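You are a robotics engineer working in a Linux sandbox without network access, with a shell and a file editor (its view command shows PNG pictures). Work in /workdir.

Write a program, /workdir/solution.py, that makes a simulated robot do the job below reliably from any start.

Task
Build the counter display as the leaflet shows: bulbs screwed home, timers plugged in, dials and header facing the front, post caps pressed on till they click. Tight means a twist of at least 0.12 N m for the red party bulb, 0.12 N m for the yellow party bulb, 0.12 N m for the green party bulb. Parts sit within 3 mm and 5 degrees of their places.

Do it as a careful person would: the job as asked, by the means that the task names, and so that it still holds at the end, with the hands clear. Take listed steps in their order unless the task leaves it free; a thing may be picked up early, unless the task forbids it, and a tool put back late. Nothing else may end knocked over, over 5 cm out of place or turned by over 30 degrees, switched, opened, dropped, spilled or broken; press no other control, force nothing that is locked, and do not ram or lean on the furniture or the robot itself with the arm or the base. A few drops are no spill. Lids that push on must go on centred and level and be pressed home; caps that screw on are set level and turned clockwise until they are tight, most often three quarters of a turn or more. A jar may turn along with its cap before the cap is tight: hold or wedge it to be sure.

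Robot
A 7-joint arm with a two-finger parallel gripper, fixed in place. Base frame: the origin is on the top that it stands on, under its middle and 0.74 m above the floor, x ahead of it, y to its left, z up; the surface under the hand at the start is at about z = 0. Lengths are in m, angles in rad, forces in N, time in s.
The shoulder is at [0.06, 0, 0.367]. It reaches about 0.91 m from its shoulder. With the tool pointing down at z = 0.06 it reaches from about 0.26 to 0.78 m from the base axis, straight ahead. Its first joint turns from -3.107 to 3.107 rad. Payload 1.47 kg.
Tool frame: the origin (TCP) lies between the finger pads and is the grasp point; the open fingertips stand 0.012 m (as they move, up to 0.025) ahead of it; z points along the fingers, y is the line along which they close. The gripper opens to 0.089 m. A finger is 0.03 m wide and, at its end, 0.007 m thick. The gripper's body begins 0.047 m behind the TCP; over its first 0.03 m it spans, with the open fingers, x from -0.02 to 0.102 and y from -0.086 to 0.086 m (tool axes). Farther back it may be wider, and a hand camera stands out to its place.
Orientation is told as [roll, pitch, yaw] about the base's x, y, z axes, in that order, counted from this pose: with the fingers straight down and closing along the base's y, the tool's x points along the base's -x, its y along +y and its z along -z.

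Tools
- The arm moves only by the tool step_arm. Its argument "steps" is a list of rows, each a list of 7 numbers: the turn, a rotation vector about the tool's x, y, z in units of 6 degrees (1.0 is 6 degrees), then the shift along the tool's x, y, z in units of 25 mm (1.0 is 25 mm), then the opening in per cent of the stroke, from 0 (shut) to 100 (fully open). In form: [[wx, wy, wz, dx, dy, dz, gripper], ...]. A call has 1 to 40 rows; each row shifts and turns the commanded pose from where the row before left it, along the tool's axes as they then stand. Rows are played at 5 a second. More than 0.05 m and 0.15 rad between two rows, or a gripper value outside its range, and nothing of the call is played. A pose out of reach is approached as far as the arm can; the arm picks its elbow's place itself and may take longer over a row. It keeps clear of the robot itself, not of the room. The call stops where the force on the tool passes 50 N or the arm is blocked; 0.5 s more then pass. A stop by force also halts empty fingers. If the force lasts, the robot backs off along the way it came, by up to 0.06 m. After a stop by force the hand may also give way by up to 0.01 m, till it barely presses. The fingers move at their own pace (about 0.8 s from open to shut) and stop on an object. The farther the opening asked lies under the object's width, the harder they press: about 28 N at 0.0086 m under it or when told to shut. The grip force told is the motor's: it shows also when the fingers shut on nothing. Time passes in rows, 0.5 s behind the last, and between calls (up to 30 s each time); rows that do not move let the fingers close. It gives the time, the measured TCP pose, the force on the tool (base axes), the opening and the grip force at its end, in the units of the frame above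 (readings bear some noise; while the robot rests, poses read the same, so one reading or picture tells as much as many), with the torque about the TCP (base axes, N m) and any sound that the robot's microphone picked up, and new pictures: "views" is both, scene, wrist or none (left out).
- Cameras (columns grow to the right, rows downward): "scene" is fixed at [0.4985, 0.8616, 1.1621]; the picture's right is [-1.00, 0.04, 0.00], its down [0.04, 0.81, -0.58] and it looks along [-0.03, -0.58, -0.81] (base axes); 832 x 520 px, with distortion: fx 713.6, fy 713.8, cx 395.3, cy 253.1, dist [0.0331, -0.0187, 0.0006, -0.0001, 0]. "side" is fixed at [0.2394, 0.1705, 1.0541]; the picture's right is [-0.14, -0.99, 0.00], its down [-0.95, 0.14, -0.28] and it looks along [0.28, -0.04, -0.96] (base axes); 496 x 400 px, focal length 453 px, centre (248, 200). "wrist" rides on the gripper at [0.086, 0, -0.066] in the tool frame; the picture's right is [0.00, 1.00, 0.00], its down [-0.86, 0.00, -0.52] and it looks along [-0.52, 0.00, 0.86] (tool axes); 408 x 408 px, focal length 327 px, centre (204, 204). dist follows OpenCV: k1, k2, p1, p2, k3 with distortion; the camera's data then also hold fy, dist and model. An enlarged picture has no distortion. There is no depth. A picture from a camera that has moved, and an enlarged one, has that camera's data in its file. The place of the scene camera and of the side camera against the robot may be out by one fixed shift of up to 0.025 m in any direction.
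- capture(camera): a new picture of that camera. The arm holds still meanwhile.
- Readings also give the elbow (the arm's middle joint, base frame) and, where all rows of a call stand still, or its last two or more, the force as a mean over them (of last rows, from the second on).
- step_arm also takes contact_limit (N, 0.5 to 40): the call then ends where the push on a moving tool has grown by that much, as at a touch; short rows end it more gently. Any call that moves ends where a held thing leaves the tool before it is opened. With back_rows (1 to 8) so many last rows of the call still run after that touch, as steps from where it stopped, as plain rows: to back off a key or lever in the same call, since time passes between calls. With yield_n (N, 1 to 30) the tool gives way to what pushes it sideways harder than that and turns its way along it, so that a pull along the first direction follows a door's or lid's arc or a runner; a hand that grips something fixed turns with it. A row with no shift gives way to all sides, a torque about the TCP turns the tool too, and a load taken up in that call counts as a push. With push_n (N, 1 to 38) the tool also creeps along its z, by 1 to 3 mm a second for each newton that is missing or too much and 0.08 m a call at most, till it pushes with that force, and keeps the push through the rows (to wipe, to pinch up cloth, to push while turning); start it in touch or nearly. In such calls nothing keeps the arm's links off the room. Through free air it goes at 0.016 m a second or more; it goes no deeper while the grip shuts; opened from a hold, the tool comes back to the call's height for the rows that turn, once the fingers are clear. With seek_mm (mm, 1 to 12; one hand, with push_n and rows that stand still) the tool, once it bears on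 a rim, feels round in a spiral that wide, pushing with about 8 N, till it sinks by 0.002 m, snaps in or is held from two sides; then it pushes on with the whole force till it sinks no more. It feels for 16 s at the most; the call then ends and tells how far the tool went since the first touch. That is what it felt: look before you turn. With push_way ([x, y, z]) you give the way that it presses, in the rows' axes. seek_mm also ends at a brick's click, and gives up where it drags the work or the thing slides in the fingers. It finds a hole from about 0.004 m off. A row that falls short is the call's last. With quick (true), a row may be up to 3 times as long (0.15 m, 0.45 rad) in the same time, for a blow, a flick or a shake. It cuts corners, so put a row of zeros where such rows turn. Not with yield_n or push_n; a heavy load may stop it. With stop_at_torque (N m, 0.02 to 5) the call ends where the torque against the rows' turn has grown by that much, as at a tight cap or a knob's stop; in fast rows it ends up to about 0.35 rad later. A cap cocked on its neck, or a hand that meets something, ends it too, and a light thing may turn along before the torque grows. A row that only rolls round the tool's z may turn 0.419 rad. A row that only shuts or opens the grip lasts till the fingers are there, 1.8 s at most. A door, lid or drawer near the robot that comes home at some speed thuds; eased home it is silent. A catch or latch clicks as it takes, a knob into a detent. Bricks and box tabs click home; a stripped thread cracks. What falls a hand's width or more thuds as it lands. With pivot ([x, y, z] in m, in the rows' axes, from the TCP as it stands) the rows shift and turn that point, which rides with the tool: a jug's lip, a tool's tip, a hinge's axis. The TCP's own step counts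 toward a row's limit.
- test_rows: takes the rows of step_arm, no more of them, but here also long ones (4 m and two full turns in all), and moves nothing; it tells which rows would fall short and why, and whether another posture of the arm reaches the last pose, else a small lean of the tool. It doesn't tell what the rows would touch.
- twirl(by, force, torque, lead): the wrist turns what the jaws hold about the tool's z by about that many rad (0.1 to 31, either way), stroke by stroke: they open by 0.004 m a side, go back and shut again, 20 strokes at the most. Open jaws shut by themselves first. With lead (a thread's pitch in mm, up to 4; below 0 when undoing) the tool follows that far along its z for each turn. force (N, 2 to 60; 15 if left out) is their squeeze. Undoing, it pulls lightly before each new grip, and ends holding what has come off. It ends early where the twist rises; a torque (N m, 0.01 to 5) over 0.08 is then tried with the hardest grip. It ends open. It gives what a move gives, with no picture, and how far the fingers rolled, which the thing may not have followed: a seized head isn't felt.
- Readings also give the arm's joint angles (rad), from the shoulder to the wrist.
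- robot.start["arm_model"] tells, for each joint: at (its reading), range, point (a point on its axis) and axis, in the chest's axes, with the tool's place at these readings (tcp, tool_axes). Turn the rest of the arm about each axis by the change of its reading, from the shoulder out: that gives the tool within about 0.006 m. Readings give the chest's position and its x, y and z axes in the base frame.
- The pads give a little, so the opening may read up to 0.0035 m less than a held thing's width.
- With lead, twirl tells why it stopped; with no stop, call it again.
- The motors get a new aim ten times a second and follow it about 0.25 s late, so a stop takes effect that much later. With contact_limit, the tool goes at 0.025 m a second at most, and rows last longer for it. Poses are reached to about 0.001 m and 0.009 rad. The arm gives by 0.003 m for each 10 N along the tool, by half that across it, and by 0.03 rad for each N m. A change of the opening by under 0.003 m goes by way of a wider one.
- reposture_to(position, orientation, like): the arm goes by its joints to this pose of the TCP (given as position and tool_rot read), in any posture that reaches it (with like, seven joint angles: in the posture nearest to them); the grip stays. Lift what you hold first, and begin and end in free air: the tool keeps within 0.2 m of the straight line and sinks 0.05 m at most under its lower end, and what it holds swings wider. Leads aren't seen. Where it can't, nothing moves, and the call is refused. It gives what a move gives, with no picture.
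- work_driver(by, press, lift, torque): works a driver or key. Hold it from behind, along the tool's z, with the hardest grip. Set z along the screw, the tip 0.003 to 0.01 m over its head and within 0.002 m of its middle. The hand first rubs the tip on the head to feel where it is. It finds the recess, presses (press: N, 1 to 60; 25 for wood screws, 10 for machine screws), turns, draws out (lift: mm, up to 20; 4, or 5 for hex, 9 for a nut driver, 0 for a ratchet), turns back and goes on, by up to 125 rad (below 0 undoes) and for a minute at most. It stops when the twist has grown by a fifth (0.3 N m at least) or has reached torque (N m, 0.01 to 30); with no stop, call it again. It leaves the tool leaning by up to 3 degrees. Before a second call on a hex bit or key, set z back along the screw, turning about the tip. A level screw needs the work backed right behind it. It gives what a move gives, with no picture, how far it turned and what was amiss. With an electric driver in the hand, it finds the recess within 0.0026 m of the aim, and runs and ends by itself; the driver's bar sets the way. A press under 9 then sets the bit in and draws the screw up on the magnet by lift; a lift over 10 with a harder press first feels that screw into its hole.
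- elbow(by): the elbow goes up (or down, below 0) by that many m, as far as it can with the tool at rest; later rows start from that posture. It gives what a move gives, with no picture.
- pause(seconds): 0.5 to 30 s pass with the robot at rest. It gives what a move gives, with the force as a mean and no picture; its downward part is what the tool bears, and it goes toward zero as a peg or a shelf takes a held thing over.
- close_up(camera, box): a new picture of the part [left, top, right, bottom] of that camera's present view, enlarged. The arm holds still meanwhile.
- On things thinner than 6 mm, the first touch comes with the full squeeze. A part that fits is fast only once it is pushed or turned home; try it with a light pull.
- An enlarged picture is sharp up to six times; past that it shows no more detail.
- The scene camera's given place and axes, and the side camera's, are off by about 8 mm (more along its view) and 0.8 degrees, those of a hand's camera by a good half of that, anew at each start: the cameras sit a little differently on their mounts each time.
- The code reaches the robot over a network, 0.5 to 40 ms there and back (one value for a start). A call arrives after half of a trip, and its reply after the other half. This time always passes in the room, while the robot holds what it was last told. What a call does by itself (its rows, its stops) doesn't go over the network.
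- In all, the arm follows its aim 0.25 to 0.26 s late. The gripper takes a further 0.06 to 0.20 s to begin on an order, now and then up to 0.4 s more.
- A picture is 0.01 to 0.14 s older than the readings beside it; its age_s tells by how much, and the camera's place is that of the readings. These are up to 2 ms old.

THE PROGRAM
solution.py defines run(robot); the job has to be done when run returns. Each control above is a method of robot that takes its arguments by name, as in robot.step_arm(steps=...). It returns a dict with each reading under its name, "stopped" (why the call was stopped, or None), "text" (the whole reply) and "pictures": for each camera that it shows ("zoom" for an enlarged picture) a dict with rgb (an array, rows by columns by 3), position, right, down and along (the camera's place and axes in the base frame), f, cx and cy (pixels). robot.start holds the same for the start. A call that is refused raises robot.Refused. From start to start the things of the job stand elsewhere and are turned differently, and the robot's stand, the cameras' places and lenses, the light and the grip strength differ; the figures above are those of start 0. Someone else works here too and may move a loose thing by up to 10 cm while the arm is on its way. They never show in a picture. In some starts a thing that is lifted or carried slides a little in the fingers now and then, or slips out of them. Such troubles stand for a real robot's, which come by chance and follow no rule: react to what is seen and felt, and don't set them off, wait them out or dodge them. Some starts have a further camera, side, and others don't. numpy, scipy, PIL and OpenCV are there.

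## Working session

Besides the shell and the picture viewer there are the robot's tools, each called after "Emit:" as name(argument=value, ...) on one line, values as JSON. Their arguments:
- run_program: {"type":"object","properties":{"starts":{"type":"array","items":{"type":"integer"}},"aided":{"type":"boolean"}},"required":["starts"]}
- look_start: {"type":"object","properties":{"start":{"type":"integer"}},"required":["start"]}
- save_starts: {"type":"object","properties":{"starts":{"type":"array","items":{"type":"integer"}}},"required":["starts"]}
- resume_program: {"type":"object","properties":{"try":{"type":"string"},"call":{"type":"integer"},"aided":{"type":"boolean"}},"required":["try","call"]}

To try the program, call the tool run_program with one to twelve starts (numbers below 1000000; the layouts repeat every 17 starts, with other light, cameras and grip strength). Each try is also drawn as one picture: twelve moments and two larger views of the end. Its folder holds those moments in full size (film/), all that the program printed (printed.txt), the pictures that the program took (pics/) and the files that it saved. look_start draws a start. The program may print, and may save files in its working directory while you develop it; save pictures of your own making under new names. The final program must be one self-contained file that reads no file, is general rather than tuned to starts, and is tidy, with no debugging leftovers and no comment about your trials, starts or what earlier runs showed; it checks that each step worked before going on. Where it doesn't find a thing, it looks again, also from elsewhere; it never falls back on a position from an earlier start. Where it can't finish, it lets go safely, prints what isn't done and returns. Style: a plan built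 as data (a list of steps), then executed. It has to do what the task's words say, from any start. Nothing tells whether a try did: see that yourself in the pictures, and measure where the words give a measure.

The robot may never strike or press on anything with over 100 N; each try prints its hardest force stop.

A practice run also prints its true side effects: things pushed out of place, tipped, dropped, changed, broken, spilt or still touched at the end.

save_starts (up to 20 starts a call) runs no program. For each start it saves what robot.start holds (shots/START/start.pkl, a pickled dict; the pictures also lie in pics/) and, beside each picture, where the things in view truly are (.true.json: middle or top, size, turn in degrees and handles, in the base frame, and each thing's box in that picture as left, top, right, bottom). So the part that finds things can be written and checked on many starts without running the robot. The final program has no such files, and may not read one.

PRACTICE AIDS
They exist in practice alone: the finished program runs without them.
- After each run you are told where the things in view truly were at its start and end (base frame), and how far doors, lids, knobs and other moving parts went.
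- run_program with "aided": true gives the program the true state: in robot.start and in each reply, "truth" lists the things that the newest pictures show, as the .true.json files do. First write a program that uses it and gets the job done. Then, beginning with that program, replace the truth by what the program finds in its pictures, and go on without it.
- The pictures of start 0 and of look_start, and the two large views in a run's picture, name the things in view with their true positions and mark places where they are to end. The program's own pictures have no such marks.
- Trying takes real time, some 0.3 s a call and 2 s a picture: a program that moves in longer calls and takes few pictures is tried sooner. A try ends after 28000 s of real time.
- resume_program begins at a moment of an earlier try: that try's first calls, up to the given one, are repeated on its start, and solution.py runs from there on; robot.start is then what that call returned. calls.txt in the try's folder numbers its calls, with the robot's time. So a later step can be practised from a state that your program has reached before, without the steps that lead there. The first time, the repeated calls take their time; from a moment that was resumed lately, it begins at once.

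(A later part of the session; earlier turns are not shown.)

View /workdir/runs/026_start48/film.png

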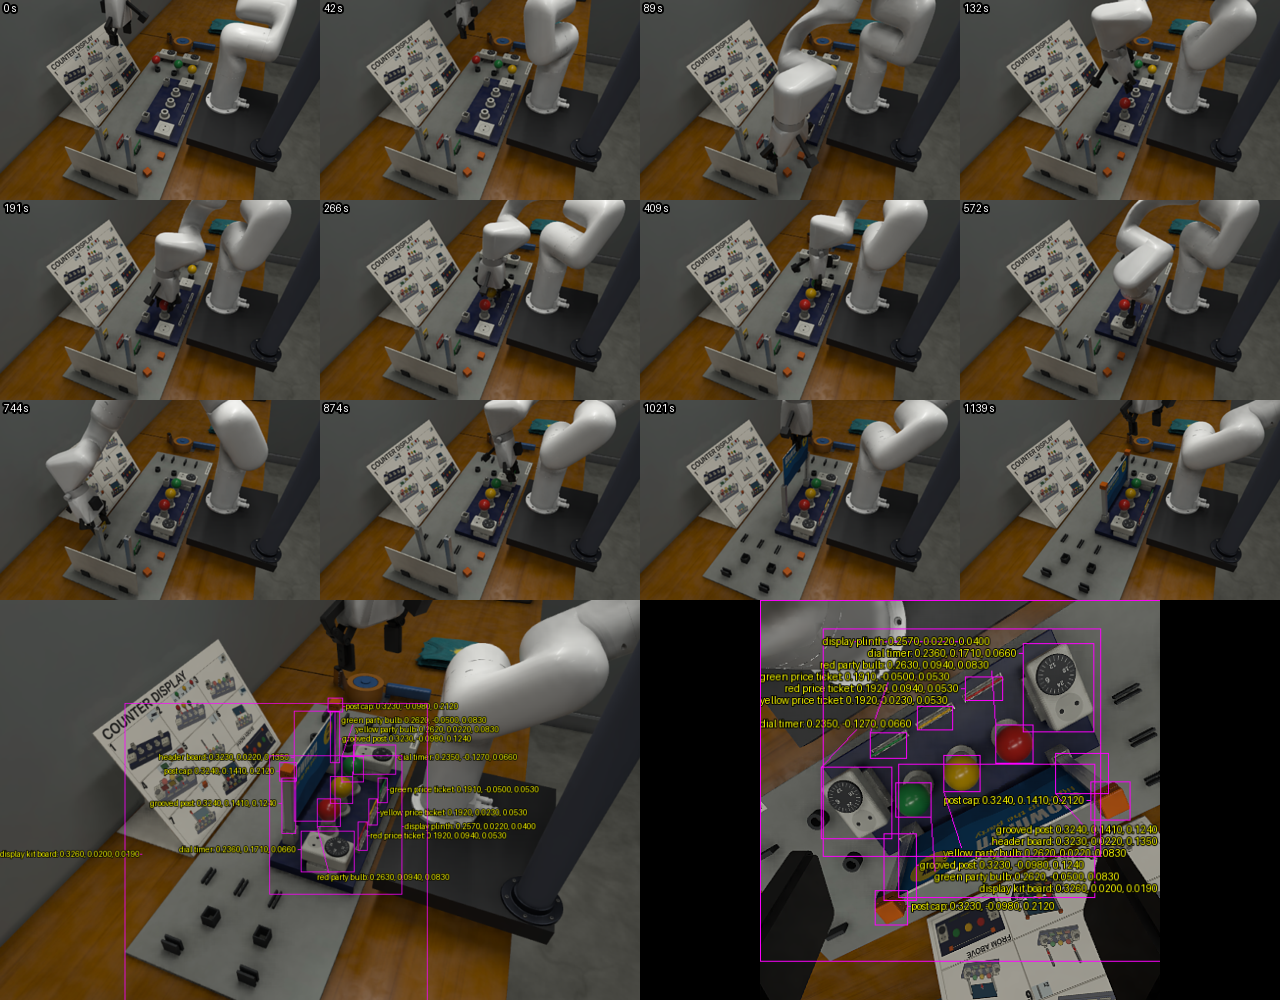

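```bash
cd /workdir; wc -l dev/src/*.py; cat dev/src/80_build.py
```

```text
    94 dev/src/00_head.py
   165 dev/src/10_kin.py
   106 dev/src/20_arm.py
   280 dev/src/30_vision.py
   108 dev/src/40_kit.py
   351 dev/src/50_parts.py
   177 dev/src/60_cell.py
   386 dev/src/70_eyes.py
   410 dev/src/80_build.py
    48 dev/src/90_main.py
  2125 total
# ---------------------------------------------------------------- handling the parts

@dataclass
class Step:
    """Which kind of part goes where, and the methods that start it in its seat and bring it home.

    `mouth` is its pose in the kit frame as it enters its seat.
    """
    title: str
    kind: Kind
    mouth: np.ndarray
    start: str
    finish: str
    part: Part = None
    state: str = 'open'

    def goal(self, kit):
        return raised(kit @ self.mouth, -self.kind.sunk)


class Builder:
    HOVER, LIFT = 0.06, 0.04

    def __init__(self, robot):
        self.arm = Arm(robot)
        self.cell = Cell(self.arm)
        self.eyes = Eyes(self.cell)
        self.grip = self.taken_from = None
        self.misses = []

    def perform(self, step, tries=10):
        """Carries out a step, trying again when something goes wrong; True once it is seen to be done."""
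        lost = False
        for _ in range(tries):
            try:
                if lost:
                    lost = False
                    self.eyes.retrace(step.part, (self.taken_from, raised(self.cell.kit @ step.mouth, -step.kind.fall)))
                    step.state = 'started' if self.is_in_seat(step) else 'open'
                if step.state == 'open':
                    if not self.cell.held:
                        self.fetch(step)
                    getattr(self, step.start)(step)
                if step.state == 'started':
                    getattr(self, step.finish)(step)
                self.confirm(step)
                return True
            except Trouble as trouble:
                print(f'{step.title}: {trouble}')
                if isinstance(trouble, Lost):
                    self.release()
                    lost, step.part.seen = True, False
        return False

    def is_in_seat(self, step):
        """Whether the part was seen standing in its seat, if not all the way down."""
        part, kind = step.part, step.kind
        goal = kind.nearest(step.goal(self.cell.kit), part.pose)
        x, y, z = apply(inv(goal), part.pose[:3, 3])
        return part.seen and np.hypot(x, y) < 0.004 and z < kind.sunk and apart(goal, part.pose)[1] < 20 * DEG

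    def confirm(self, step):
        """Looks whether the part is home.  If not, it is due for another push, or for a new start."""
        part, goal = step.part, step.goal(self.cell.kit)
        part.fitted = self.eyes.inspect(part, goal)
        if part.fitted and step.state != 'started':
            step.state = 'done'
            return
        if not part.seen:
            self.eyes.refind_plinth()
            self.eyes.search(part)
        worth_a_push = self.is_in_seat(step) and (step.state != 'pressed' or step.kind.clicks)
        step.state = 'started' if worth_a_push else 'open'
        raise Trouble('it does not sit in its place')

    def look_over(self, plan):
        """Checks the whole display once more; gives the steps that have come undone."""
        cell, undone = self.cell, []
        cell.open_to(STROKE)
        views = [self.eyes.look_at(apply(cell.kit, (0, 0, 0.1)), 0.4, azimuth(cell.kit[:, 0]) + side, 35 * DEG, margin=0.04)
                 for side in (-30 * DEG, -150 * DEG)]
        for step in plan:
            if not self.eyes.shows_home(step.part, step.goal(cell.kit), views):
                try:
                    self.confirm(step)
                except Trouble:
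                    undone.append(step)
        return undone

    def stand_back(self):
        """Lays down what is still in the hand, and takes the hand away from the display."""
        if self.cell.held:
            self.set_down(self.taken_from)
        if self.cell.kit is not None:
            self.eyes.look_at(apply(self.cell.kit, 0.1 * Z), 0.4, margin=0.06)

    # ------------------------------------------------------------ picking up

    def rate_grips(self, part, grips, places, taking=False):
        """What each grip costs on each short way of the part (n, m, 4, 4), at whose first pose the hand comes or goes."""
        costs = np.zeros((len(grips), len(places)))
        openings = np.array([(grip.opening if taking else grip.width + 0.009, grip.width) for grip in grips])
        tools = np.array([grip.on(places) if taking else places @ grip.tool for grip in grips])
        for opening, width in np.unique(openings, axis=0):
            rows = (openings == (opening, width)).all(1)
            paths = tools[rows].reshape(-1, *places.shape[1:])
            paths = np.concatenate([paths[:, :1] @ pose(-self.HOVER * Z), paths], axis=1)
            balls = np.vstack([hand_balls(opening), finger_balls(width)])
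            costs[rows] = self.cell.rate(paths, balls, self.cell.blocks(part)).reshape(-1, len(places))
        for miss in self.misses:
            costs += 3 * ramp(norm(tools[:, :, 0, :3] - miss[:3], axis=2) @ (0.1, 0, 0.1, 1), 0.12, 0)
        leans = tilt_of(tools[:, :, 0] @ DOWN)
        return costs + 0.5 * leans + leans ** 2

    def seatings(self, step, part, grips):
        """The ways to seat a part (its pose at the mouth, its leading corner, its way out of the seat), and their costs."""
        kind, ways, extras = step.kind, [], []
        corners = sorted({corner for grip in grips for corner in grip.corners})
        for (turn, extra), corner in itertools.product([(turn, 0) for turn in kind.alike] + kind.makeshifts, corners):
            mouth = self.cell.kit @ step.mouth @ turn
            extras.append([extra if corner in grip.corners else np.inf for grip in grips])
            ways.append((mouth, corner, [raised(mouth, -kind.depth), mouth @ kind.entering(corner, 0, -0.005),
                                         mouth @ kind.entering(corner, 0, kind.outlook)]))
        return ways, self.rate_grips(part, grips, np.array([way[2] for way in ways])) + np.transpose(extras)

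    def lifts(self, poses):
        return np.stack([poses, raised(poses, self.LIFT)], axis=1)

    def takings(self, part):
        """The ways to take a part up: the cost, its pose, and the grip."""
        poses = part.pose @ np.array(part.kind.alike)
        costs = self.rate_grips(part, part.kind.grips, self.lifts(poses), True)
        return [(row.min() + grip.cost, poses[row.argmin()], grip)
                for row, grip in zip(costs, part.kind.grips) if np.isfinite(row.min())]

    def direct_moves(self, step, part, takings):
        """Moves that lead straight to the seat: the cost, the part, its pose, the grip, and its pose at the end."""
        ways, costs = self.seatings(step, part, [grip for *_, grip in takings])
        return [(cost + row.min(), part, T, grip, ways[row.argmin()][2][0]) for (cost, T, grip), row in zip(takings, costs)]

    def stopovers(self, step, part, takings):
        """Moves that lay the part down in the open, where it can be taken up for its seat, or else nearer to upright."""
        kind, moves = step.kind, []
        spots = self.cell.free_spots(part)
        seatings = self.seatings(step, part, kind.grips)[1].min(1) + [grip.cost for grip in kind.grips]
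        for stage, rest in kind.rests:
            def handiest(offers, count):
                offers = [(cost + lean, T, grip, rest @ turn) for cost, T, grip in offers for turn in kind.alike
                          if (lean := tilt_of(rest @ turn @ grip.tool @ DOWN)) < 62 * DEG and np.isfinite(cost)]
                return sorted(offers, key=lambda offer: offer[0])[:count * (stage in kind.steady)]

            layings, onward = handiest(takings, 5), np.full(len(spots), 20.0 + 6 * stage)
            for cost, _, grip, lying in handiest(zip(seatings, seatings, kind.grips), 12 * bool(layings)):
                onward = np.minimum(onward, cost + self.rate_grips(part, [grip], self.lifts(spots @ lying), True)[0])
            for cost, T, grip, lying in layings:
                row = self.rate_grips(part, [grip], self.lifts(spots @ lying))[0] + onward
                moves.append((cost + row.min(), part, T, grip, spots[row.argmin()] @ lying))
        return moves

    def choose(self, step):
        """The part to take next, the grip, and where to lay it down first if it cannot be seated like that."""
        parts = [step.part] if step.part else [part for part in self.cell.parts if part.kind is step.kind and not part.fitted]
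        for part in parts:
            if not part.seen:
                self.eyes.search(part)
        if not any(part.seen for part in parts):
            raise Trouble('it is nowhere to be seen')
        takings = {part: self.takings(part) for part in parts if part.seen}
        for plan_moves in [self.direct_moves] + [self.stopovers] * bool(step.kind.steady):
            moves = [move for part, ways in takings.items() if ways for move in plan_moves(step, part, ways)]
            for cost, part, T, grip, end in sorted(moves, key=lambda move: move[0])[:8]:
                if np.isfinite(cost) and self.arm.can_reach(grip.on(T)) and self.arm.can_reach(end @ grip.tool):
                    part.pose = T
                    return part, grip, end if plan_moves == self.stopovers else None
        self.eyes.review(parts[0].place)
        raise Trouble('there is no way to take hold of it')

    def fetch(self, step):
        """Picks a part up in a grip that will do for its seat."""
        cell, eyes = self.cell, self.eyes
        if isinstance(step.kind, Card):
            eyes.face(next(part for part in cell.parts if part.kind is step.kind))
        hidden = False
        for _ in range(8):
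            part, grip, stopover = self.choose(step)
            planned = part.pose
            cell.open_to(grip.opening)
            cell.travel(grip.on(planned) @ pose(-self.HOVER * Z))
            view = eyes.view()
            if not (eyes.track(part, view) or hidden):
                eyes.search(part, view)
                hidden = part.seen and is_near(part.kind.nearest(part.pose, planned), planned, 0.005, 0.15)
            elif is_near(grip.on(planned), grip.on(part.pose), 0.006, 0.12):
                step.part, part.seen, hidden = part, True, False
                self.take(part, grip)
                if stopover is None:
                    return
                self.set_down(stopover)
        raise Trouble('it does not keep still')

    def take(self, part, grip):
        arm, target = self.arm, grip.on(part.pose)
        complaint = 'the hand met something on its way to the part'
        if arm.move(target @ pose(-0.05 * Z), target, pace=0.005, contact_limit=4):
            if carried(target[None], finger_balls(grip.width))[0, :, 2].min() < self.cell.level(part.place) + 0.006:
                arm.move(raised(target, -0.007), pace=0.001, contact_limit=2)
                arm.glide(raised(arm.tool, tip_reach(grip.width) - tip_reach(grip.opening) + 0.0003))
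                target[2, 3] = arm.tool[2, 3]
            hold = pose(apply(inv(arm.tool), target[:3, 3]) * (1, 0, 1)) @ inv(grip.tool)
            arm.set_opening(0.0)
            complaint = 'the fingers did not close on the part'
            if 0.55 * grip.width < arm.gap < grip.width + 0.003:
                self.grip, self.taken_from, arm.width = grip, part.pose @ spin(X, grip.tip), grip.width
                self.cell.carry(part, hold)
                if arm.move(raised(arm.tool, self.LIFT), pace=0.005, contact_limit=20):
                    return
                complaint = 'the part is stuck'
                self.release()
            arm.set_opening(grip.opening)
        self.misses.append(target)
        arm.glide(target @ pose(-self.HOVER * Z), pace=0.01)
        self.eyes.review(part.place)
        raise Trouble(complaint)

    # ------------------------------------------------------------ putting down

    def put(self, *poses, **options):
        """Moves the held part through poses; True if nothing stopped it."""
        return self.arm.move(*(T @ inv(self.cell.hold) for T in poses), **options)

    def sunk(self, mouth):
        return mouth[2, 3] - (self.arm.tool @ self.cell.hold)[2, 3]

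    def release(self):
        """Notes that the hand is empty."""
        self.cell.held.pose, self.arm.width = self.arm.tool @ self.cell.hold, 0.0
        self.cell.carry(None, None)

    def let_go(self):
        self.release()
        self.arm.set_opening(self.grip.width + 0.009)
        self.withdraw()

    def withdraw(self):
        arm = self.arm
        goal = arm.tool @ pose(-0.055 * Z)
        arm.glide(goal, pace=0.015)
        if apart(arm.tool, goal)[0] > 0.004:
            arm.glide(goal, pace=0.015)

    def feel(self):
        """Lets the held part, which bears on the rim of a hole, feel round for the way in."""
        arm = self.arm
        arm.play(arm.still(2), push_n=6, seek_mm=4, push_way=(-arm.tool[2, :3]).tolist())

    def present_grip(self):
        return replace(self.grip, tool=inv(self.cell.hold))

    def set_down(self, wish):
        """Lowers the held part till it touches, and lets go: as wished if the hand can, or else where there is room."""
        part, kind = self.cell.held, self.cell.held.kind
        options = [(0, wish)] + [(10 + stage, spot @ rest @ turn) for spot in self.cell.free_spots(part)
                                 for stage, rest in kind.rests if stage in kind.steady for turn in kind.alike]
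        extras, places = map(np.array, zip(*options))
        T = places[np.argmin(self.rate_grips(part, [self.present_grip()], self.lifts(places))[0] + extras)]
        self.cell.travel(raised(T, self.LIFT) @ inv(self.cell.hold))
        if self.put(raised(T, 0.01), pace=0.005, contact_limit=4):
            self.put(raised(T, -0.01), pace=0.002, contact_limit=3)
        if self.sunk(T) < -0.004 and tilt_of(T) < 0.3 and not isinstance(kind, Card):
            self.feel()
        self.let_go()

    # ------------------------------------------------------------ starting a part in its seat

    def line_up(self, step):
        """Brings the held part over its seat and looks at both; gives its pose at the mouth and the leading corner."""
        cell, eyes = self.cell, self.eyes
        for _ in range(4):
            hold, kit = cell.hold, cell.kit
            ways, costs = self.seatings(step, cell.held, [self.present_grip()])
            if not np.isfinite(costs.min()):
                break
            mouth, corner, way = ways[costs.argmin()]
            cell.travel(way[-1] @ inv(hold))
            view = eyes.view()
            if self.grip.width > 0.01:
                eyes.check_hold(view, self.grip.rolls)
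            if not eyes.check_plinth(view):
                eyes.refind_plinth()
            elif is_near(hold, cell.hold, 0.008, 0.06):
                return cell.kit @ inv(kit) @ mouth, corner
        self.set_down(self.taken_from)
        raise Trouble('it lies badly in the hand')

    def push_in(self, step, mouth):
        """Pushes the part down as far as it goes with the force that suits it."""
        arm, kind = self.arm, step.kind
        if kind.depth - self.sunk(mouth) > 0.015:
            arm.move(raised(arm.tool, self.sunk(mouth) - kind.depth + 0.005), pace=0.005, contact_limit=kind.push)
        for _ in range(3):
            arm.move(raised(arm.tool, self.sunk(mouth) - kind.depth - 0.012), pace=0.002, contact_limit=kind.push)
            if self.sunk(mouth) > kind.depth - (0.008 if kind.clicks else 0.002):
                break

    def lower_in(self, step):
        """Lowers the held part into the mouth of its seat, feeling for it if need be, and pushes it in."""
        arm, kind = self.arm, step.kind
        arm.clicked = False
        for aside in (0, 0.0007, -0.0007):
            mouth = self.line_up(step)[0] @ pose(aside * Y)
            if self.put(raised(mouth, 0.007), pace=0.005, contact_limit=kind.touch + 2):
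                for _ in range(2):
                    if self.sunk(mouth) < -0.003:
                        self.put(raised(mouth, -kind.probe), pace=0.0015, contact_limit=kind.touch)
            if self.sunk(mouth) < kind.bite and not isinstance(kind, Card):
                self.feel()
            if self.sunk(mouth) > kind.bite:
                self.push_in(step, mouth)
            if kind.bite < self.sunk(mouth) < kind.depth + 0.007 or (kind.clicks and arm.clicked):
                step.state = 'home' if (arm.clicked if kind.clicks else kind.depth == kind.sunk) else 'started'
                return self.let_go()
            arm.glide(raised(arm.tool, max(self.sunk(mouth), 0) + 0.02), pace=0.008)
        self.set_down(self.taken_from)
        raise Trouble('it does not find its seat')

    def slide_in(self, step):
        """Hooks one lower corner of a card into its groove, brings it up to the groove's end, levels it and lowers it."""
        arm, kind = self.arm, step.kind
        if 0 in self.grip.corners:
            return self.lower_in(step)
        mouth, corner = self.line_up(step)

        def hang(inset, height, slope=1.0, **options):
            return self.put(pose(aside * mouth[:3, 1]) @ mouth @ kind.entering(corner, inset, height, slope), **options)

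        def corner_place():
            x, _, z = apply(inv(mouth) @ arm.tool @ self.cell.hold, corner * kind.HALF * X)
            return kind.HALF - corner * x, z

        height = -kind.HOOK
        for aside in (0, 0.001, -0.001, 0):
            hang(0.004, 0.008, pace=0.008)
            if hang(0.004, height, pace=0.0015, contact_limit=3.5):
                break
        else:
            height = corner_place()[1] + 0.004
            hang(0.004, height)
        stops = [np.inf]
        while len(stops) < 6 and not hang(-0.007 - 2 * kind.SLACK, height, pace=0.0007, contact_limit=1.2 + 0.4 * len(stops)):
            stops.append(corner_place()[0] + kind.SLACK)
            if abs(stops[-1]) < 0.0008 or abs(stops[-1] - stops[-2]) < 0.0005 + kind.SLACK / 4:
                hang(stops[-1], height, 0, turn=kind.SLOPE / 10, contact_limit=4)
                hang(stops[-1], max(-0.02, 0.003 - kind.depth), 0, pace=0.002, contact_limit=4)
                if self.sunk(mouth) > 0.003:
                    self.push_in(step, mouth)
                break
        if self.sunk(mouth) > 0.65 * kind.depth:
            step.state = 'home'
            return self.let_go()
        arm.glide(raised(arm.tool, max(self.sunk(mouth), 0) + 0.03), pace=0.008)
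        self.set_down(self.taken_from)
        raise Trouble('it does not find its groove')

    # ------------------------------------------------------------ bringing a part home

    def press_home(self, step):
        """Presses on the middle of the part's top with the tips of the shut fingers."""
        arm, cell, kind = self.arm, self.cell, step.kind
        cell.open_to(0.0)
        top = apply(step.goal(np.eye(4)), kind.top)
        leans = [spin(axis, lean) for axis in (X, Y) for lean in both_ways(0, 12, 24, 36)]
        tools = np.array([cell.kit @ hand_pose(top, side) @ lean @ pose(-tip_reach(0) * Z)
                          for side in (0, np.pi) for lean in leans])
        costs = cell.rate(np.stack([raised(tools, 0.04), tools], axis=1), hand_balls(0), cell.blocks(step.part), -0.002)
        tool = tools[np.argmin(costs + 3 * tilt_of(tools @ DOWN))]
        above = raised(tool, 0.025 + step.part.pose[2, 3] - step.goal(cell.kit)[2, 3])
        cell.travel(above)
        arm.move(raised(tool, -0.01), pace=0.003, contact_limit=4)
        arm.move(raised(tool, -0.02), pace=0.001, contact_limit=kind.press - 6)
        step.state, step.part.pose = 'pressed', step.goal(cell.kit)
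        arm.glide(raised(above, 0.02), pace=0.015)
        cell.open_to(0.06)

    def screw_home(self, step):
        """Turns a bulb clockwise, stroke by stroke, till it is tight; the camera keeps away from the robot."""
        arm, cell, kind = self.arm, self.cell, step.kind
        swing, wide, firm, twist = 1.5, 2 * kind.RADIUS + 0.012, 2 * kind.RADIUS - 0.0045, 0.2
        globe = apply(raised(step.goal(cell.kit), 0.006), kind.anchor)
        tool = hand_pose(globe, azimuth(globe - arm.chain.shoulder) + swing)
        cell.open_to(wide)
        cell.travel(raised(tool, self.HOVER))
        arm.picture()
        if not arm.move(tool, pace=0.005, contact_limit=4):
            self.withdraw()
            return
        for _ in range(9):
            arm.opening = firm
            nudge_in = [[0, 0, 0, 0, 0, 0.0007 / 0.025, arm.per_cent()]]
            tight = not arm.play(arm.still() + nudge_in + arm.roll(2 * swing, 0.2), stop_at_torque=twist)
            tight = tight and not arm.play(arm.roll(0.5, 0.04), stop_at_torque=twist)
            arm.set_opening(wide)
            if tight:
                step.state, step.part.pose = 'home', step.goal(cell.kit)
                return self.withdraw()
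            back = wrap(azimuth(tool[:, 0]) - azimuth(arm.tool[:, 0]) - swing) + swing
            arm.play(arm.roll(-back, 0.4))
            arm.glide(tool)
        self.withdraw()
```

```bash
cd /workdir; cat dev/src/50_parts.py dev/src/90_main.py
```

```text
# ---------------------------------------------------------------- the parts; each has its origin in the middle of its foot

@dataclass(frozen=True)
class Colour:
    """A hue with its tolerance, in degrees, and a mix of channels that sets it off from grey and from wood."""
    hue: float
    leeway: float
    mix: tuple

    def paint(self, rgb):
        hue, saturation, value = np.moveaxis(cv2.cvtColor(rgb, cv2.COLOR_RGB2HSV), -1, 0)
        miss = np.abs((hue - self.hue + 180) % 360 - 180)
        return ramp(miss, self.leeway, self.leeway / 2) * ramp(saturation, 0.3, 0.5) * ramp(value, 12, 25)


RED, ORANGE = Colour(357, 14, (1, -1.4, 0.4)), Colour(18, 11, (1, -1.4, 0.4))
YELLOW, GREEN = Colour(48, 12, (-0.3, 1, -0.7)), Colour(138, 40, (-1.3, 1.5, -0.2))
BLUE = Colour(205, 16, (-1, 0, 1))


def fringe(sight):
    """How much smaller a patch of colour shows from afar."""
    return 0.0036 * max(norm(sight) - 0.15, 0)


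@dataclass
class Grip:
    """The tool's pose in the part's frame, the width between the pads, and the opening to come with.

    tip: the angle by which the closing fingers tip the part over its x axis.
    rolls: how far the part may roll from one pad towards the other.
    corners: the lower corners, left or right, with which the part may go into its seat first; 0 is level.
    """
    tool: np.ndarray
    width: float
    opening: float
    cost: float
    tip: float = 0.0
    rolls: tuple = (0,)
    corners: tuple = (0,)

    def on(self, T):
        return T @ spin(X, self.tip) @ self.tool


def turns(count):
    return [spin(Z, 2 * np.pi * i / count) for i in range(count)]


def both_ways(*degrees):
    return np.unique(np.outer((-DEG, DEG), degrees))


def pinches(at, sides, width, opening, leans, depths, cost=0.0, axes=np.eye(4), **details):
    """Grips with the camera to one of the `sides` and the fingertips one of the `depths` past a point."""
    return [Grip(pose(at) @ axes @ hand_pose((0, 0, 0), side, lean) @ pose((depth - tip_reach(width)) * Z),
                 width, opening, cost + 0.5 * rank, **details)
            for side in sides for lean in leans for rank, depth in enumerate(depths)]


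def nips(at, sides, width, slopes, cost, face):
    """Grips on the edges of a thin part, from either face, that a lower corner of the fingertips barely passes.

    `face` has its z square to the part; the slopes are those of the hand over that face, in degrees.
    """
    grips = []
    for flip, side, slope, (rank, depth) in itertools.product((0, np.pi), sides, slopes, enumerate((0.006, 0.0012))):
        lean = (90 - slope) * DEG
        corner = (0.015 * np.sign(-lean), 0, tip_reach(width))
        tool = pose(at) @ face @ spin(Y, flip) @ hand_pose(-depth * Z, side, lean) @ pose(np.negative(corner))
        grips.append(Grip(tool, width, width + 0.010, cost + rank))
    return grips


class Kind:
    """What the parts of one kind share.

    anchor: the middle of its bulk.
    blocks, balls: the part as an obstacle and as a load.
    alike: the turns that leave it the same; lookalike: those that leave only its silhouette the same.
    doubts: the turns that are tried at each look, since one picture tells them apart.
    tumbles: the turns, in degrees, that bring it into its ways of lying, grouped by how far these are from upright.
    steady: the groups of tumbles in which it may be laid down.
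    blur, headings: how coarsely its place, and how finely its heading, is searched for.
    play: how far it may rise, tilt about its own x and y, and turn, where it stands.
    wobble: how far it may tilt and turn in its seat if it is not home.
    makeshifts: other turns in which it goes into its seat, with their costs.
    outlook: how far above its seat the hand stops to look.
    probe, touch: how far it goes into its seat at first, and with at most what force; bite: from where on it is in.
    depth, push: how far the hand takes it in, and with what force; sunk: how far it is in when it is home.
    top, press: where and how hard the fingertips press it home.
    """
    alike = lookalike = doubts = turns(1)
    steady, makeshifts = (), []
    blur, headings = 0.008, 24
    wobble = (0.04, 0.04, 0.03)
    outlook, probe, bite = 0.025, 0.007, 0.004
    touch, push, press = 4, 5, 12
    clicks = False

    def __init__(self, colour=None):
        self.colour = colour
        self.rests = [(stage, self.resting(turn)) for stage, group in enumerate(self.tumbles) for turn in group]

    @property
    def sunk(self):
        return self.depth

    @property
    def fall(self):
        """How far it goes into its seat by its own weight."""
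        return 0.002 if self.clicks else self.depth

    def resting(self, turn):
        """Its pose, turned like this, on a level surface and with its anchor over the origin."""
        T = pose(turn=np.multiply(turn, DEG)) @ pose(-self.anchor)
        return raised(T, max(np.abs(B[2, :3]) @ half + rounding - B[2, 3] for B, half, rounding in moved(T, self.blocks)))

    def bedded(self, T, level):
        """The way of resting on the level that T comes near to, or else T."""
        anchor = apply(T, self.anchor)
        for (_, rest), turn in itertools.product(self.rests, self.alike):
            height, twist = level + apply(rest, self.anchor)[2], T @ inv(rest @ turn)
            if tilt_of(twist) < 0.14 and abs(anchor[2] - height) < 0.006:
                return pose((*anchor[:2], level), azimuth(twist[:, 0]) * Z) @ rest @ turn
        return T

    def nearest(self, T, other):
        """Of the poses in which the part is the same as at T, the one that is least turned against the other pose."""
        return min((T @ turn for turn in self.alike), key=lambda same: apart(same, other)[1])

    def faces_right(self, view, T):
        return True

    def entering(self, corner, inset, height):
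        """Its pose as it comes to its seat, in the frame of the seat's mouth."""
        return pose(height * Z)


class Card(Kind):
    """A flat part that goes into its seat with one lower corner first.  The hand camera sees it edge on.

    HALF: half its length; SLOPE: how it is tilted at first; HOOK: how far its corner then reaches into the groove.
    SLACK: how far past its place it goes before the groove's end is felt.
    """
    CORNERS = (-1, 1)
    tumbles = [[(0, 0, 0)], [(90, 0, 0), (-90, 0, 0)]]

    def entering(self, corner, inset, height, slope=1.0):
        tip = corner * self.HALF * X
        return pose(tip + (-corner * inset, 0, height), corner * slope * self.SLOPE * Y) @ pose(-tip)


class Bulb(Kind):
    anchor, RADIUS, SEAM, SLIGHT = 0.0563 * Z, 0.0222, 0.0426, both_ways(0, 4, 8, 12)
    blocks = [block(anchor, (0, 0, 0), RADIUS), block((0, 0, 0.02), (0, 0, 0.013), 0.007)]
    balls = np.array([(*anchor, RADIUS), (0, 0, 0.007, 0.007), (0, 0, 0.024, 0.01)])
    alike = turns(12)
    tumbles = [[(0, 0, 0)], [(73, 0, 0)]]
    play, wobble = (1e-4, 0.04, 0.04, 1e-6), (0.003, 0.003, 1e-6)
    depth, sunk = 0.0115, 0.0202
    steady = (1,)
    grips = (pinches(anchor, [0], 0.045, 0.060, np.arange(-45, 16, 15) * DEG, (0.020, 0.014, 0.009), rolls=SLIGHT)
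             + pinches(anchor, np.arange(12) * 30 * DEG, 0.045, 0.056, both_ways(0, 20), (0.012,), 3,
                       spin(X, -73 * DEG), rolls=SLIGHT))

    def outline(self, eye):
        globe = ball_outline(self.anchor, self.RADIUS - fringe(eye - self.anchor), eye, self.colour.mix, 48)
        seam = near_side(ring(self.SEAM * Z, 0.018, self.colour.mix, 30), eye)
        ends = near_side(np.vstack([ring(0.0224 * Z, 0.008, BRIGHT, 24), ring(0.0035 * Z, 0.0065, BRIGHT, 24, either=1)]), eye)
        seam[:, 6:9] = ends[:, 6:9] = -Z
        stem = np.vstack([cone_outline((0.004, 0.0069), (0.0195, 0.0069), eye, BRIGHT, 8, either=1),
                          cone_outline((0.023, 0.0083), (0.029, 0.0102), eye, BRIGHT, 4, either=1),
                          cone_outline((0.029, 0.0102), (self.SEAM, 0.018), eye, BRIGHT, 4, either=1), ends])
        aside = norm(np.cross(unit(stem[:, :3] - eye), self.anchor - eye), axis=1)
        return np.vstack([globe[globe[:, 2] > self.SEAM], seam[(seam[:, :3] - self.anchor) @ unit(eye - self.anchor) > 0.006],
                          stem[(aside > self.RADIUS + 0.001) | (eye[2] < self.anchor[2])]])


class Timer(Kind):
    anchor, top, DIAL, FACE = 0.035 * Z, 0.0555 * Z, np.array((0, -0.018, 0.0555)), 0.0512
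    HALF = np.array((0.0259, 0.0439, 0.0163))
    blocks = [block(anchor, HALF - 0.005, 0.005), block(DIAL - 0.004 * Z, (0.018, 0.018, 0), 0.004),
              block(0.011 * Z, (0.0095, 0, 0.0085), 0.0025)]
    balls = np.array(grid((-0.009, 0.009), (-0.027, -0.009, 0.009, 0.027), (0.037,), 0.018)
                     + grid((-0.0095, 0.0095), (0,), (0.003, 0.011), 0.003))
    tumbles = [[(0, 0, 0), (23, 0, 0), (-23, 0, 0)], [(90, 0, 0), (-90, 0, 0)], [(0, 49, 0), (0, -49, 0)],
               [(0, 90, 0), (0, -90, 0), (180, 0, 0)]]
    lookalike = turns(1) + [pose(0.035 * Z, np.pi * axis) @ pose(-0.035 * Z) for axis in (X, Y, Z)]
    doubts = turns(2)
    play = (0.003, 0.2, 0.2, 0.2)
    blur = 0.018
    depth, touch, push, press = 0.019, 10, 20, 38
    clicks, steady = True, (0, 1, 3)
    grips = (sum((pinches((0, y, 0.035), both_ways(90), 0.052, 0.066, np.arange(-180, 180, 15) * DEG, (0.011, 0.005, 0),
                          20 * abs(y)) for y in (0, -0.012, 0.012, -0.024, 0.024)), [])
             + sum((pinches((0, y, 0.035), both_ways(90), 0.056, 0.072, both_ways(0, 15, 35), (0.016, 0.011),
                            12 * abs(roll), spin(Y, roll), rolls=both_ways(0, 12, 24))
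                    for roll in both_ways(12, 24, 42, 60, 120, 138, 162)
                    for y in ((0,) if abs(roll) < 0.5 else (-0.026, 0.026))), [])
             + pinches((0, 0.024, 0.035), (0, np.pi), 0.0326, 0.050, both_ways(0, 15, 30, 45, 60, 75, 90), (0.004, -0.002),
                       axes=spin(X, -np.pi / 2))
             + pinches((0, -0.018, 0.0372), (0, np.pi), 0.0368, 0.054, both_ways(0, 20, 40, 60, 80), (0.004, -0.002), 2,
                       spin(X, np.pi / 2)))

    def outline(self, eye):
        rim = ring(self.DIAL, 0.022, -BRIGHT, 40)
        details = [skyline(rim, eye) if eye[2] > self.DIAL[2] else near_side(rim, eye)]
        if eye[2] > self.DIAL[2]:
            details += [near_side(ring((*self.DIAL[:2], self.FACE), 0.022, -BRIGHT, 40), eye)]
            details += [ring((x, 0.023, self.FACE), 0.0025, -BRIGHT, 8) for x in (-0.0096, 0.0096)]
        details += [placed(pose(at), cone_outline((0.002, 0.0023), (0.018, 0.0023), eye - at, BRIGHT, 5, either=1))
                    for at in (-0.0095 * X, 0.0095 * X)]
        details = np.vstack(details)
        return np.vstack([box_outline(self.anchor, self.HALF, eye, BRIGHT, 0.007, 0.006, either=1),
                          details[~screened(eye, details[:, :3], [block(self.anchor, self.HALF - 0.001)])]])


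class Ticket(Card):
    HALF, SLOPE, HOOK, SLACK = 0.025, 14 * DEG, 0.004, 0.0007
    anchor, top = 0.018 * Z, 0.036 * Z
    blocks = [block(anchor, (HALF, 0.0015, 0.018))]
    balls = np.array(grid(np.linspace(-0.022, 0.022, 7), (0,), (0.003, 0.018, 0.033), 0.003))
    lookalike = turns(1) + [pose(top, np.pi * Y)]
    steady, makeshifts = (1,), [(spin(Z, np.pi), 3)]
    blur = 0.014
    play, wobble = (1e-4, 0.04, 1e-4, 0.04), (0.08, 0.08, 0.01)
    outlook, bite, depth, touch = 0.09, 0.002, 0.0092, 2.5
    grips = (pinches(0.027 * Z, (0, np.pi), 0.003, 0.014, both_ways(0, 12, 24, 32), (0.010, 0.006, 0.003), corners=Card.CORNERS)
             + pinches(0.027 * Z, both_ways(90), 0.050, 0.060, both_ways(0, 10, 20, 30), (0.010, 0.006, 0.003), 2)
             + nips(0.021 * Z, both_ways(90), 0.050, (25, 30, 37, 45, 60, 75, 90), 4, spin(X, np.pi / 2))
             + nips(anchor, (0, np.pi), 0.036, (90,), 5, spin(X, np.pi / 2)))

    def outline(self, eye):
        shape = box_outline(self.anchor, (self.HALF, 0.0015, 0.018), eye, self.colour.mix, 0.003)
        facing = unit(eye - self.anchor)[1]
        if abs(facing) < 0.25:
            return shape
        field = frame((0, 0, 0), 0.0203, 0.0079, np.negative(self.colour.mix), 8, 0.2)
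        return np.vstack([shape[(shape[:, 1] * facing > 0) | (abs(facing) < 0.8)],
                          placed(pose((0, 0.0015 * np.sign(facing), 0.0174), np.pi / 2 * X), field)])

    def faces_right(self, view, T):
        """Whether the lettering is above the price field.  Only a ticket that lies down can be the wrong way up."""
        bands = [apply(T, np.array(grid((-0.001, 0.001), (0,), (z - 0.001, z, z + 0.001), 0))[:, None, :3]
                       + np.linspace(-0.009, 0.009, 19)[:, None] * X) for z in (0.0305, 0.0045)]
        upper, lower = (np.abs(np.diff(view.colours(view.project(band))[..., 2])).mean() for band in bands)
        return tilt_of(T) < 0.3 or abs(unit(view.pose[:3, 3] - T[:3, 3]) @ T[:3, 1]) < 0.4 or upper > lower


class Post(Kind):
    LENGTH = 0.177
    anchor, top = LENGTH / 2 * Z, LENGTH * Z
    blocks = [block(anchor, (0.008, 0.008, LENGTH / 2))]
    balls = np.array(grid((0,), (0,), np.linspace(0.009, LENGTH - 0.009, 12), 0.01))
    lookalike = turns(4)
    tumbles = [[(0, 0, 0)], [(90, 0, 0), (-90, 0, 0), (0, 90, 0), (0, -90, 0)]]
    steady, makeshifts = (1,), [(turn, 8) for turn in lookalike[1:]]
    blur, headings = 0.025, 72
    play, wobble = (1e-4, 0.006, 0.006, 0.03), (0.003, 0.003, 0.03)
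    probe, bite, depth = 0.018, 0.01, 0.035
    SIDES = np.arange(4) * 90 * DEG
    grips = (pinches(top - 0.015 * Z, SIDES, 0.016, 0.036, both_ways(0, 12, 24), (0.022,))
             + pinches(top - 0.03 * Z, SIDES, 0.016, 0.036, both_ways(35, 45, 60), (0, -0.003, -0.006, -0.009), 1)
             + pinches(anchor, SIDES, 0.016, 0.036, both_ways(75, 90, 105), (0.005, 0.001), 1))

    def outline(self, eye):
        top = self.top
        shape = [box_outline(self.anchor, (0.008, 0.008, self.LENGTH / 2), eye, BRIGHT, 0.006, either=1),
                 line(top - 0.008 * (X + Y), top - 0.008 * (X - Y), -X, BRIGHT, 6, either=1),
                 line(top - 0.004 * Y, top + 0.004 * Y, X, BRIGHT, 6)]
        for side in (-Y, Y):
            shape += [line(top + 0.008 * (side - X), top + 0.008 * (side + X), side, BRIGHT, 6, either=1),
                      line(top + 0.005 * side, top + 0.005 * side + 0.008 * X, -side, BRIGHT, 4, 0.2)]
            if eye[0] > 0.02:
                lip = 0.008 * X + 0.002 * side
                shape.append(line(lip + 0.04 * Z, lip + 0.165 * Z, side, -BRIGHT, 12))
        return np.vstack(shape)


class Header(Card):
    HALF, HEIGHT, SLOPE, HOOK, SLACK = 0.119, 0.130, 5 * DEG, 0.007, 0.0035
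    anchor, top = HEIGHT / 2 * Z, HEIGHT * Z
    blocks = [block(anchor, (HALF, 0.0015, HEIGHT / 2))]
    balls = np.array(grid(np.linspace(-0.114, 0.114, 13), (0,), np.linspace(0.005, 0.125, 6), 0.005))
    lookalike, doubts = turns(2), [spin(X, lean * DEG) @ turn for turn in turns(2) for lean in (0, -3, 3)]
    blur = 0.04
    play, wobble = (1e-4, 0.03, 1e-4, 0.02), (0.003, 0.08, 0.01)
    depth, push = 0.142, 8
    grips = sum((pinches((x, 0, 0.122), (0, np.pi), 0.003, 0.040, both_ways(0, 15, 30, 42), (0.0245,),
                         20 * abs(x) + 300 * tip ** 2, tip=tip, corners=Card.CORNERS)
                 for x in (0, -0.02, 0.02, -0.04, 0.04) for tip in both_ways(0, 2.7, 5.4)), [])

    def outline(self, eye):
        printed = eye[1] < -0.02
        sides = box_outline(self.anchor, (self.HALF, 0.0015, self.HEIGHT / 2), eye,
                            self.colour.mix if printed else BRIGHT, 0.008, either=not printed)
        top = [line((-self.HALF, y, self.HEIGHT), (self.HALF, y, self.HEIGHT), np.sign(y) * Y, BRIGHT, 20, 0.02, 1)
               for y in (-0.0015, 0.0015)]
        return np.vstack([sides[sides[:, 2] < self.HEIGHT - 0.001], *top])

    def faces_right(self, view, T):
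        """Whether the face in view is blue just where the printed one should be."""
        side = apply(inv(T), view.pose[:3, 3])[1]
        spots = apply(T, self.balls[self.balls[:, 2] > 0.04, :3])
        spots = spots[view.sees(spots)]
        if abs(side) < 0.04 or len(spots) < 10:
            return True
        return (view.look_up(self.colour.paint(view.rgb), spots).mean() > 0.25) == (side < 0)


class Cap(Kind):
    anchor, top = 0.009 * Z, 0.018 * Z
    blocks = [block(anchor, (0.0115, 0.0115, 0.009))]
    balls = np.array(grid((-0.004, 0.004), (-0.004, 0.004), (0.009,), 0.009))
    alike, lookalike = turns(4), turns(1) + [pose(top, np.pi * Y)]
    tumbles = [[(0, 0, 0)], [(90, 0, 0)], [(180, 0, 0)]]
    play, wobble = (1e-4, 1e-4, 1e-4, 0.2), (0.008, 0.008, 0.03)
    depth, touch, push, press = 0.009, 6, 12, 20
    clicks, steady = True, (0, 1, 2)
    grips = sum((pinches(0.009 * Z, [0], 0.023, opening, np.arange(-165, 166, 15) * DEG, (0.005, 0.001, -0.003, -0.007),
                         cost, tip=tip * DEG)
                 for opening, tip, cost in ((0.040, 0, 0), (0.031, 0, 1), (0.034, -7, 4), (0.034, 7, 4))), [])

    def outline(self, eye):
        return box_outline(self.anchor, np.subtract((0.0113, 0.0113, 0.0092), fringe(eye - self.anchor)), eye, self.colour.mix, 0.0025, 0.0012)

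    def faces_right(self, view, T):
        """Whether the end in view is evenly lit if it is the top, and unevenly if it is the mouth."""
        slant, span = unit(apply(inv(T), view.pose[:3, 3]) - self.anchor)[2], np.linspace(-0.0075, 0.0075, 9)
        spots = np.array(grid(span, span, [self.top[2] * (slant > 0)], 1))
        spots = spots[view.sees(apply(T, spots[:, :3]))]
        if abs(slant) < 0.35 or len(spots) < 60:
            return True
        light = np.log(view.colours(view.project(apply(T, spots[:, :3])))[:, 0] + 5)
        return ((light - spots @ np.linalg.lstsq(spots, light)[0]).std() > 0.13) == (slant < 0)


@dataclass(eq=False)
class Part:
    """A part, where it was last believed to be in the base frame, and whether it is known to be there."""
    kind: Kind
    pose: np.ndarray
    seen: bool = True
    fitted: bool = False

    @property
    def place(self):
        return apply(self.pose, self.kind.anchor)


# ---------------------------------------------------------------- the job

BULBS = {'red': Bulb(RED), 'yellow': Bulb(YELLOW), 'green': Bulb(GREEN)}
TICKETS = {'red': Ticket(RED), 'yellow': Ticket(YELLOW), 'green': Ticket(GREEN)}
TIMER, POST, HEADER, CAP = Timer(), Post(), Header(BLUE), Cap(ORANGE)
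SIDES = ('left', 'right')
POST_TOP = PLINTH_TOP + Post.LENGTH

# The places that the kit board has for its parts; they only tell where to look first.
HOMES = ([(BULBS[colour], pose((0.245, y, BOARD_TOP))) for colour, y in zip(BULBS, (0.16, -0.02, 0.07))]
         + [(TIMER, pose((0.36, y, BOARD_TOP + 0.003))) for y in (0.015, 0.145)]
         + [(TICKETS[colour], pose((-0.245, y, BOARD_TOP))) for colour, y in zip(TICKETS, (0.115, 0.185, 0.045))]
         + [(POST, pose((-0.325, y, BOARD_TOP))) for y in (0.03, 0.13)]
         + [(HEADER, pose((-0.395, 0.09, BOARD_TOP), np.pi / 2 * Z))]
         + [(CAP, pose((x, -0.045, BOARD_TOP))) for x in (-0.31, -0.24)])


def make_plan():
    """The leaflet's steps in their order."""
    return ([Step(f'screw in the {colour} bulb', BULBS[colour], pose(top), 'lower_in', 'screw_home')
             for colour, top in zip(BULBS, LAMPS)]
            + [Step(f'plug in the {side} timer', TIMER, pose(top), 'lower_in', 'press_home')
               for side, top in zip(SIDES, OUTLETS)]
            + [Step(f'slot in the {colour} ticket', TICKETS[colour], pose(top), 'slide_in', 'press_home')
               for colour, top in zip(TICKETS, SLOTS)]
            + [Step(f'stand up the {side} post', POST, pose(top) @ turn, 'lower_in', 'press_home')
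               for side, top, turn in zip(SIDES, SLEEVES, turns(2))]
            + [Step('slide in the header', HEADER, pose((0, SLEEVES[0][1], POST_TOP)), 'slide_in', 'press_home')]
            + [Step(f'press on the {side} cap', CAP, pose((*top[:2], POST_TOP)), 'lower_in', 'press_home')
               for side, top in zip(SIDES, SLEEVES)])


def build(builder, plan):
    builder.eyes.survey(HOMES)
    if all(builder.perform(step) for step in plan):
        for step in builder.look_over(plan):
            builder.perform(step, 1 if step.state == 'started' else 10)


def run(robot):
    plan, builder = make_plan(), Builder(robot)
    for stage in (lambda: build(builder, plan), builder.stand_back):
        try:
            stage()
        except (Trouble, robot.Refused) as trouble:
            print(f'Stopped: {trouble}')
    left = [step.title for step in plan if step.state != 'done']
    print('Not done: ' + '; '.join(left) if left else 'The display is built.')
```

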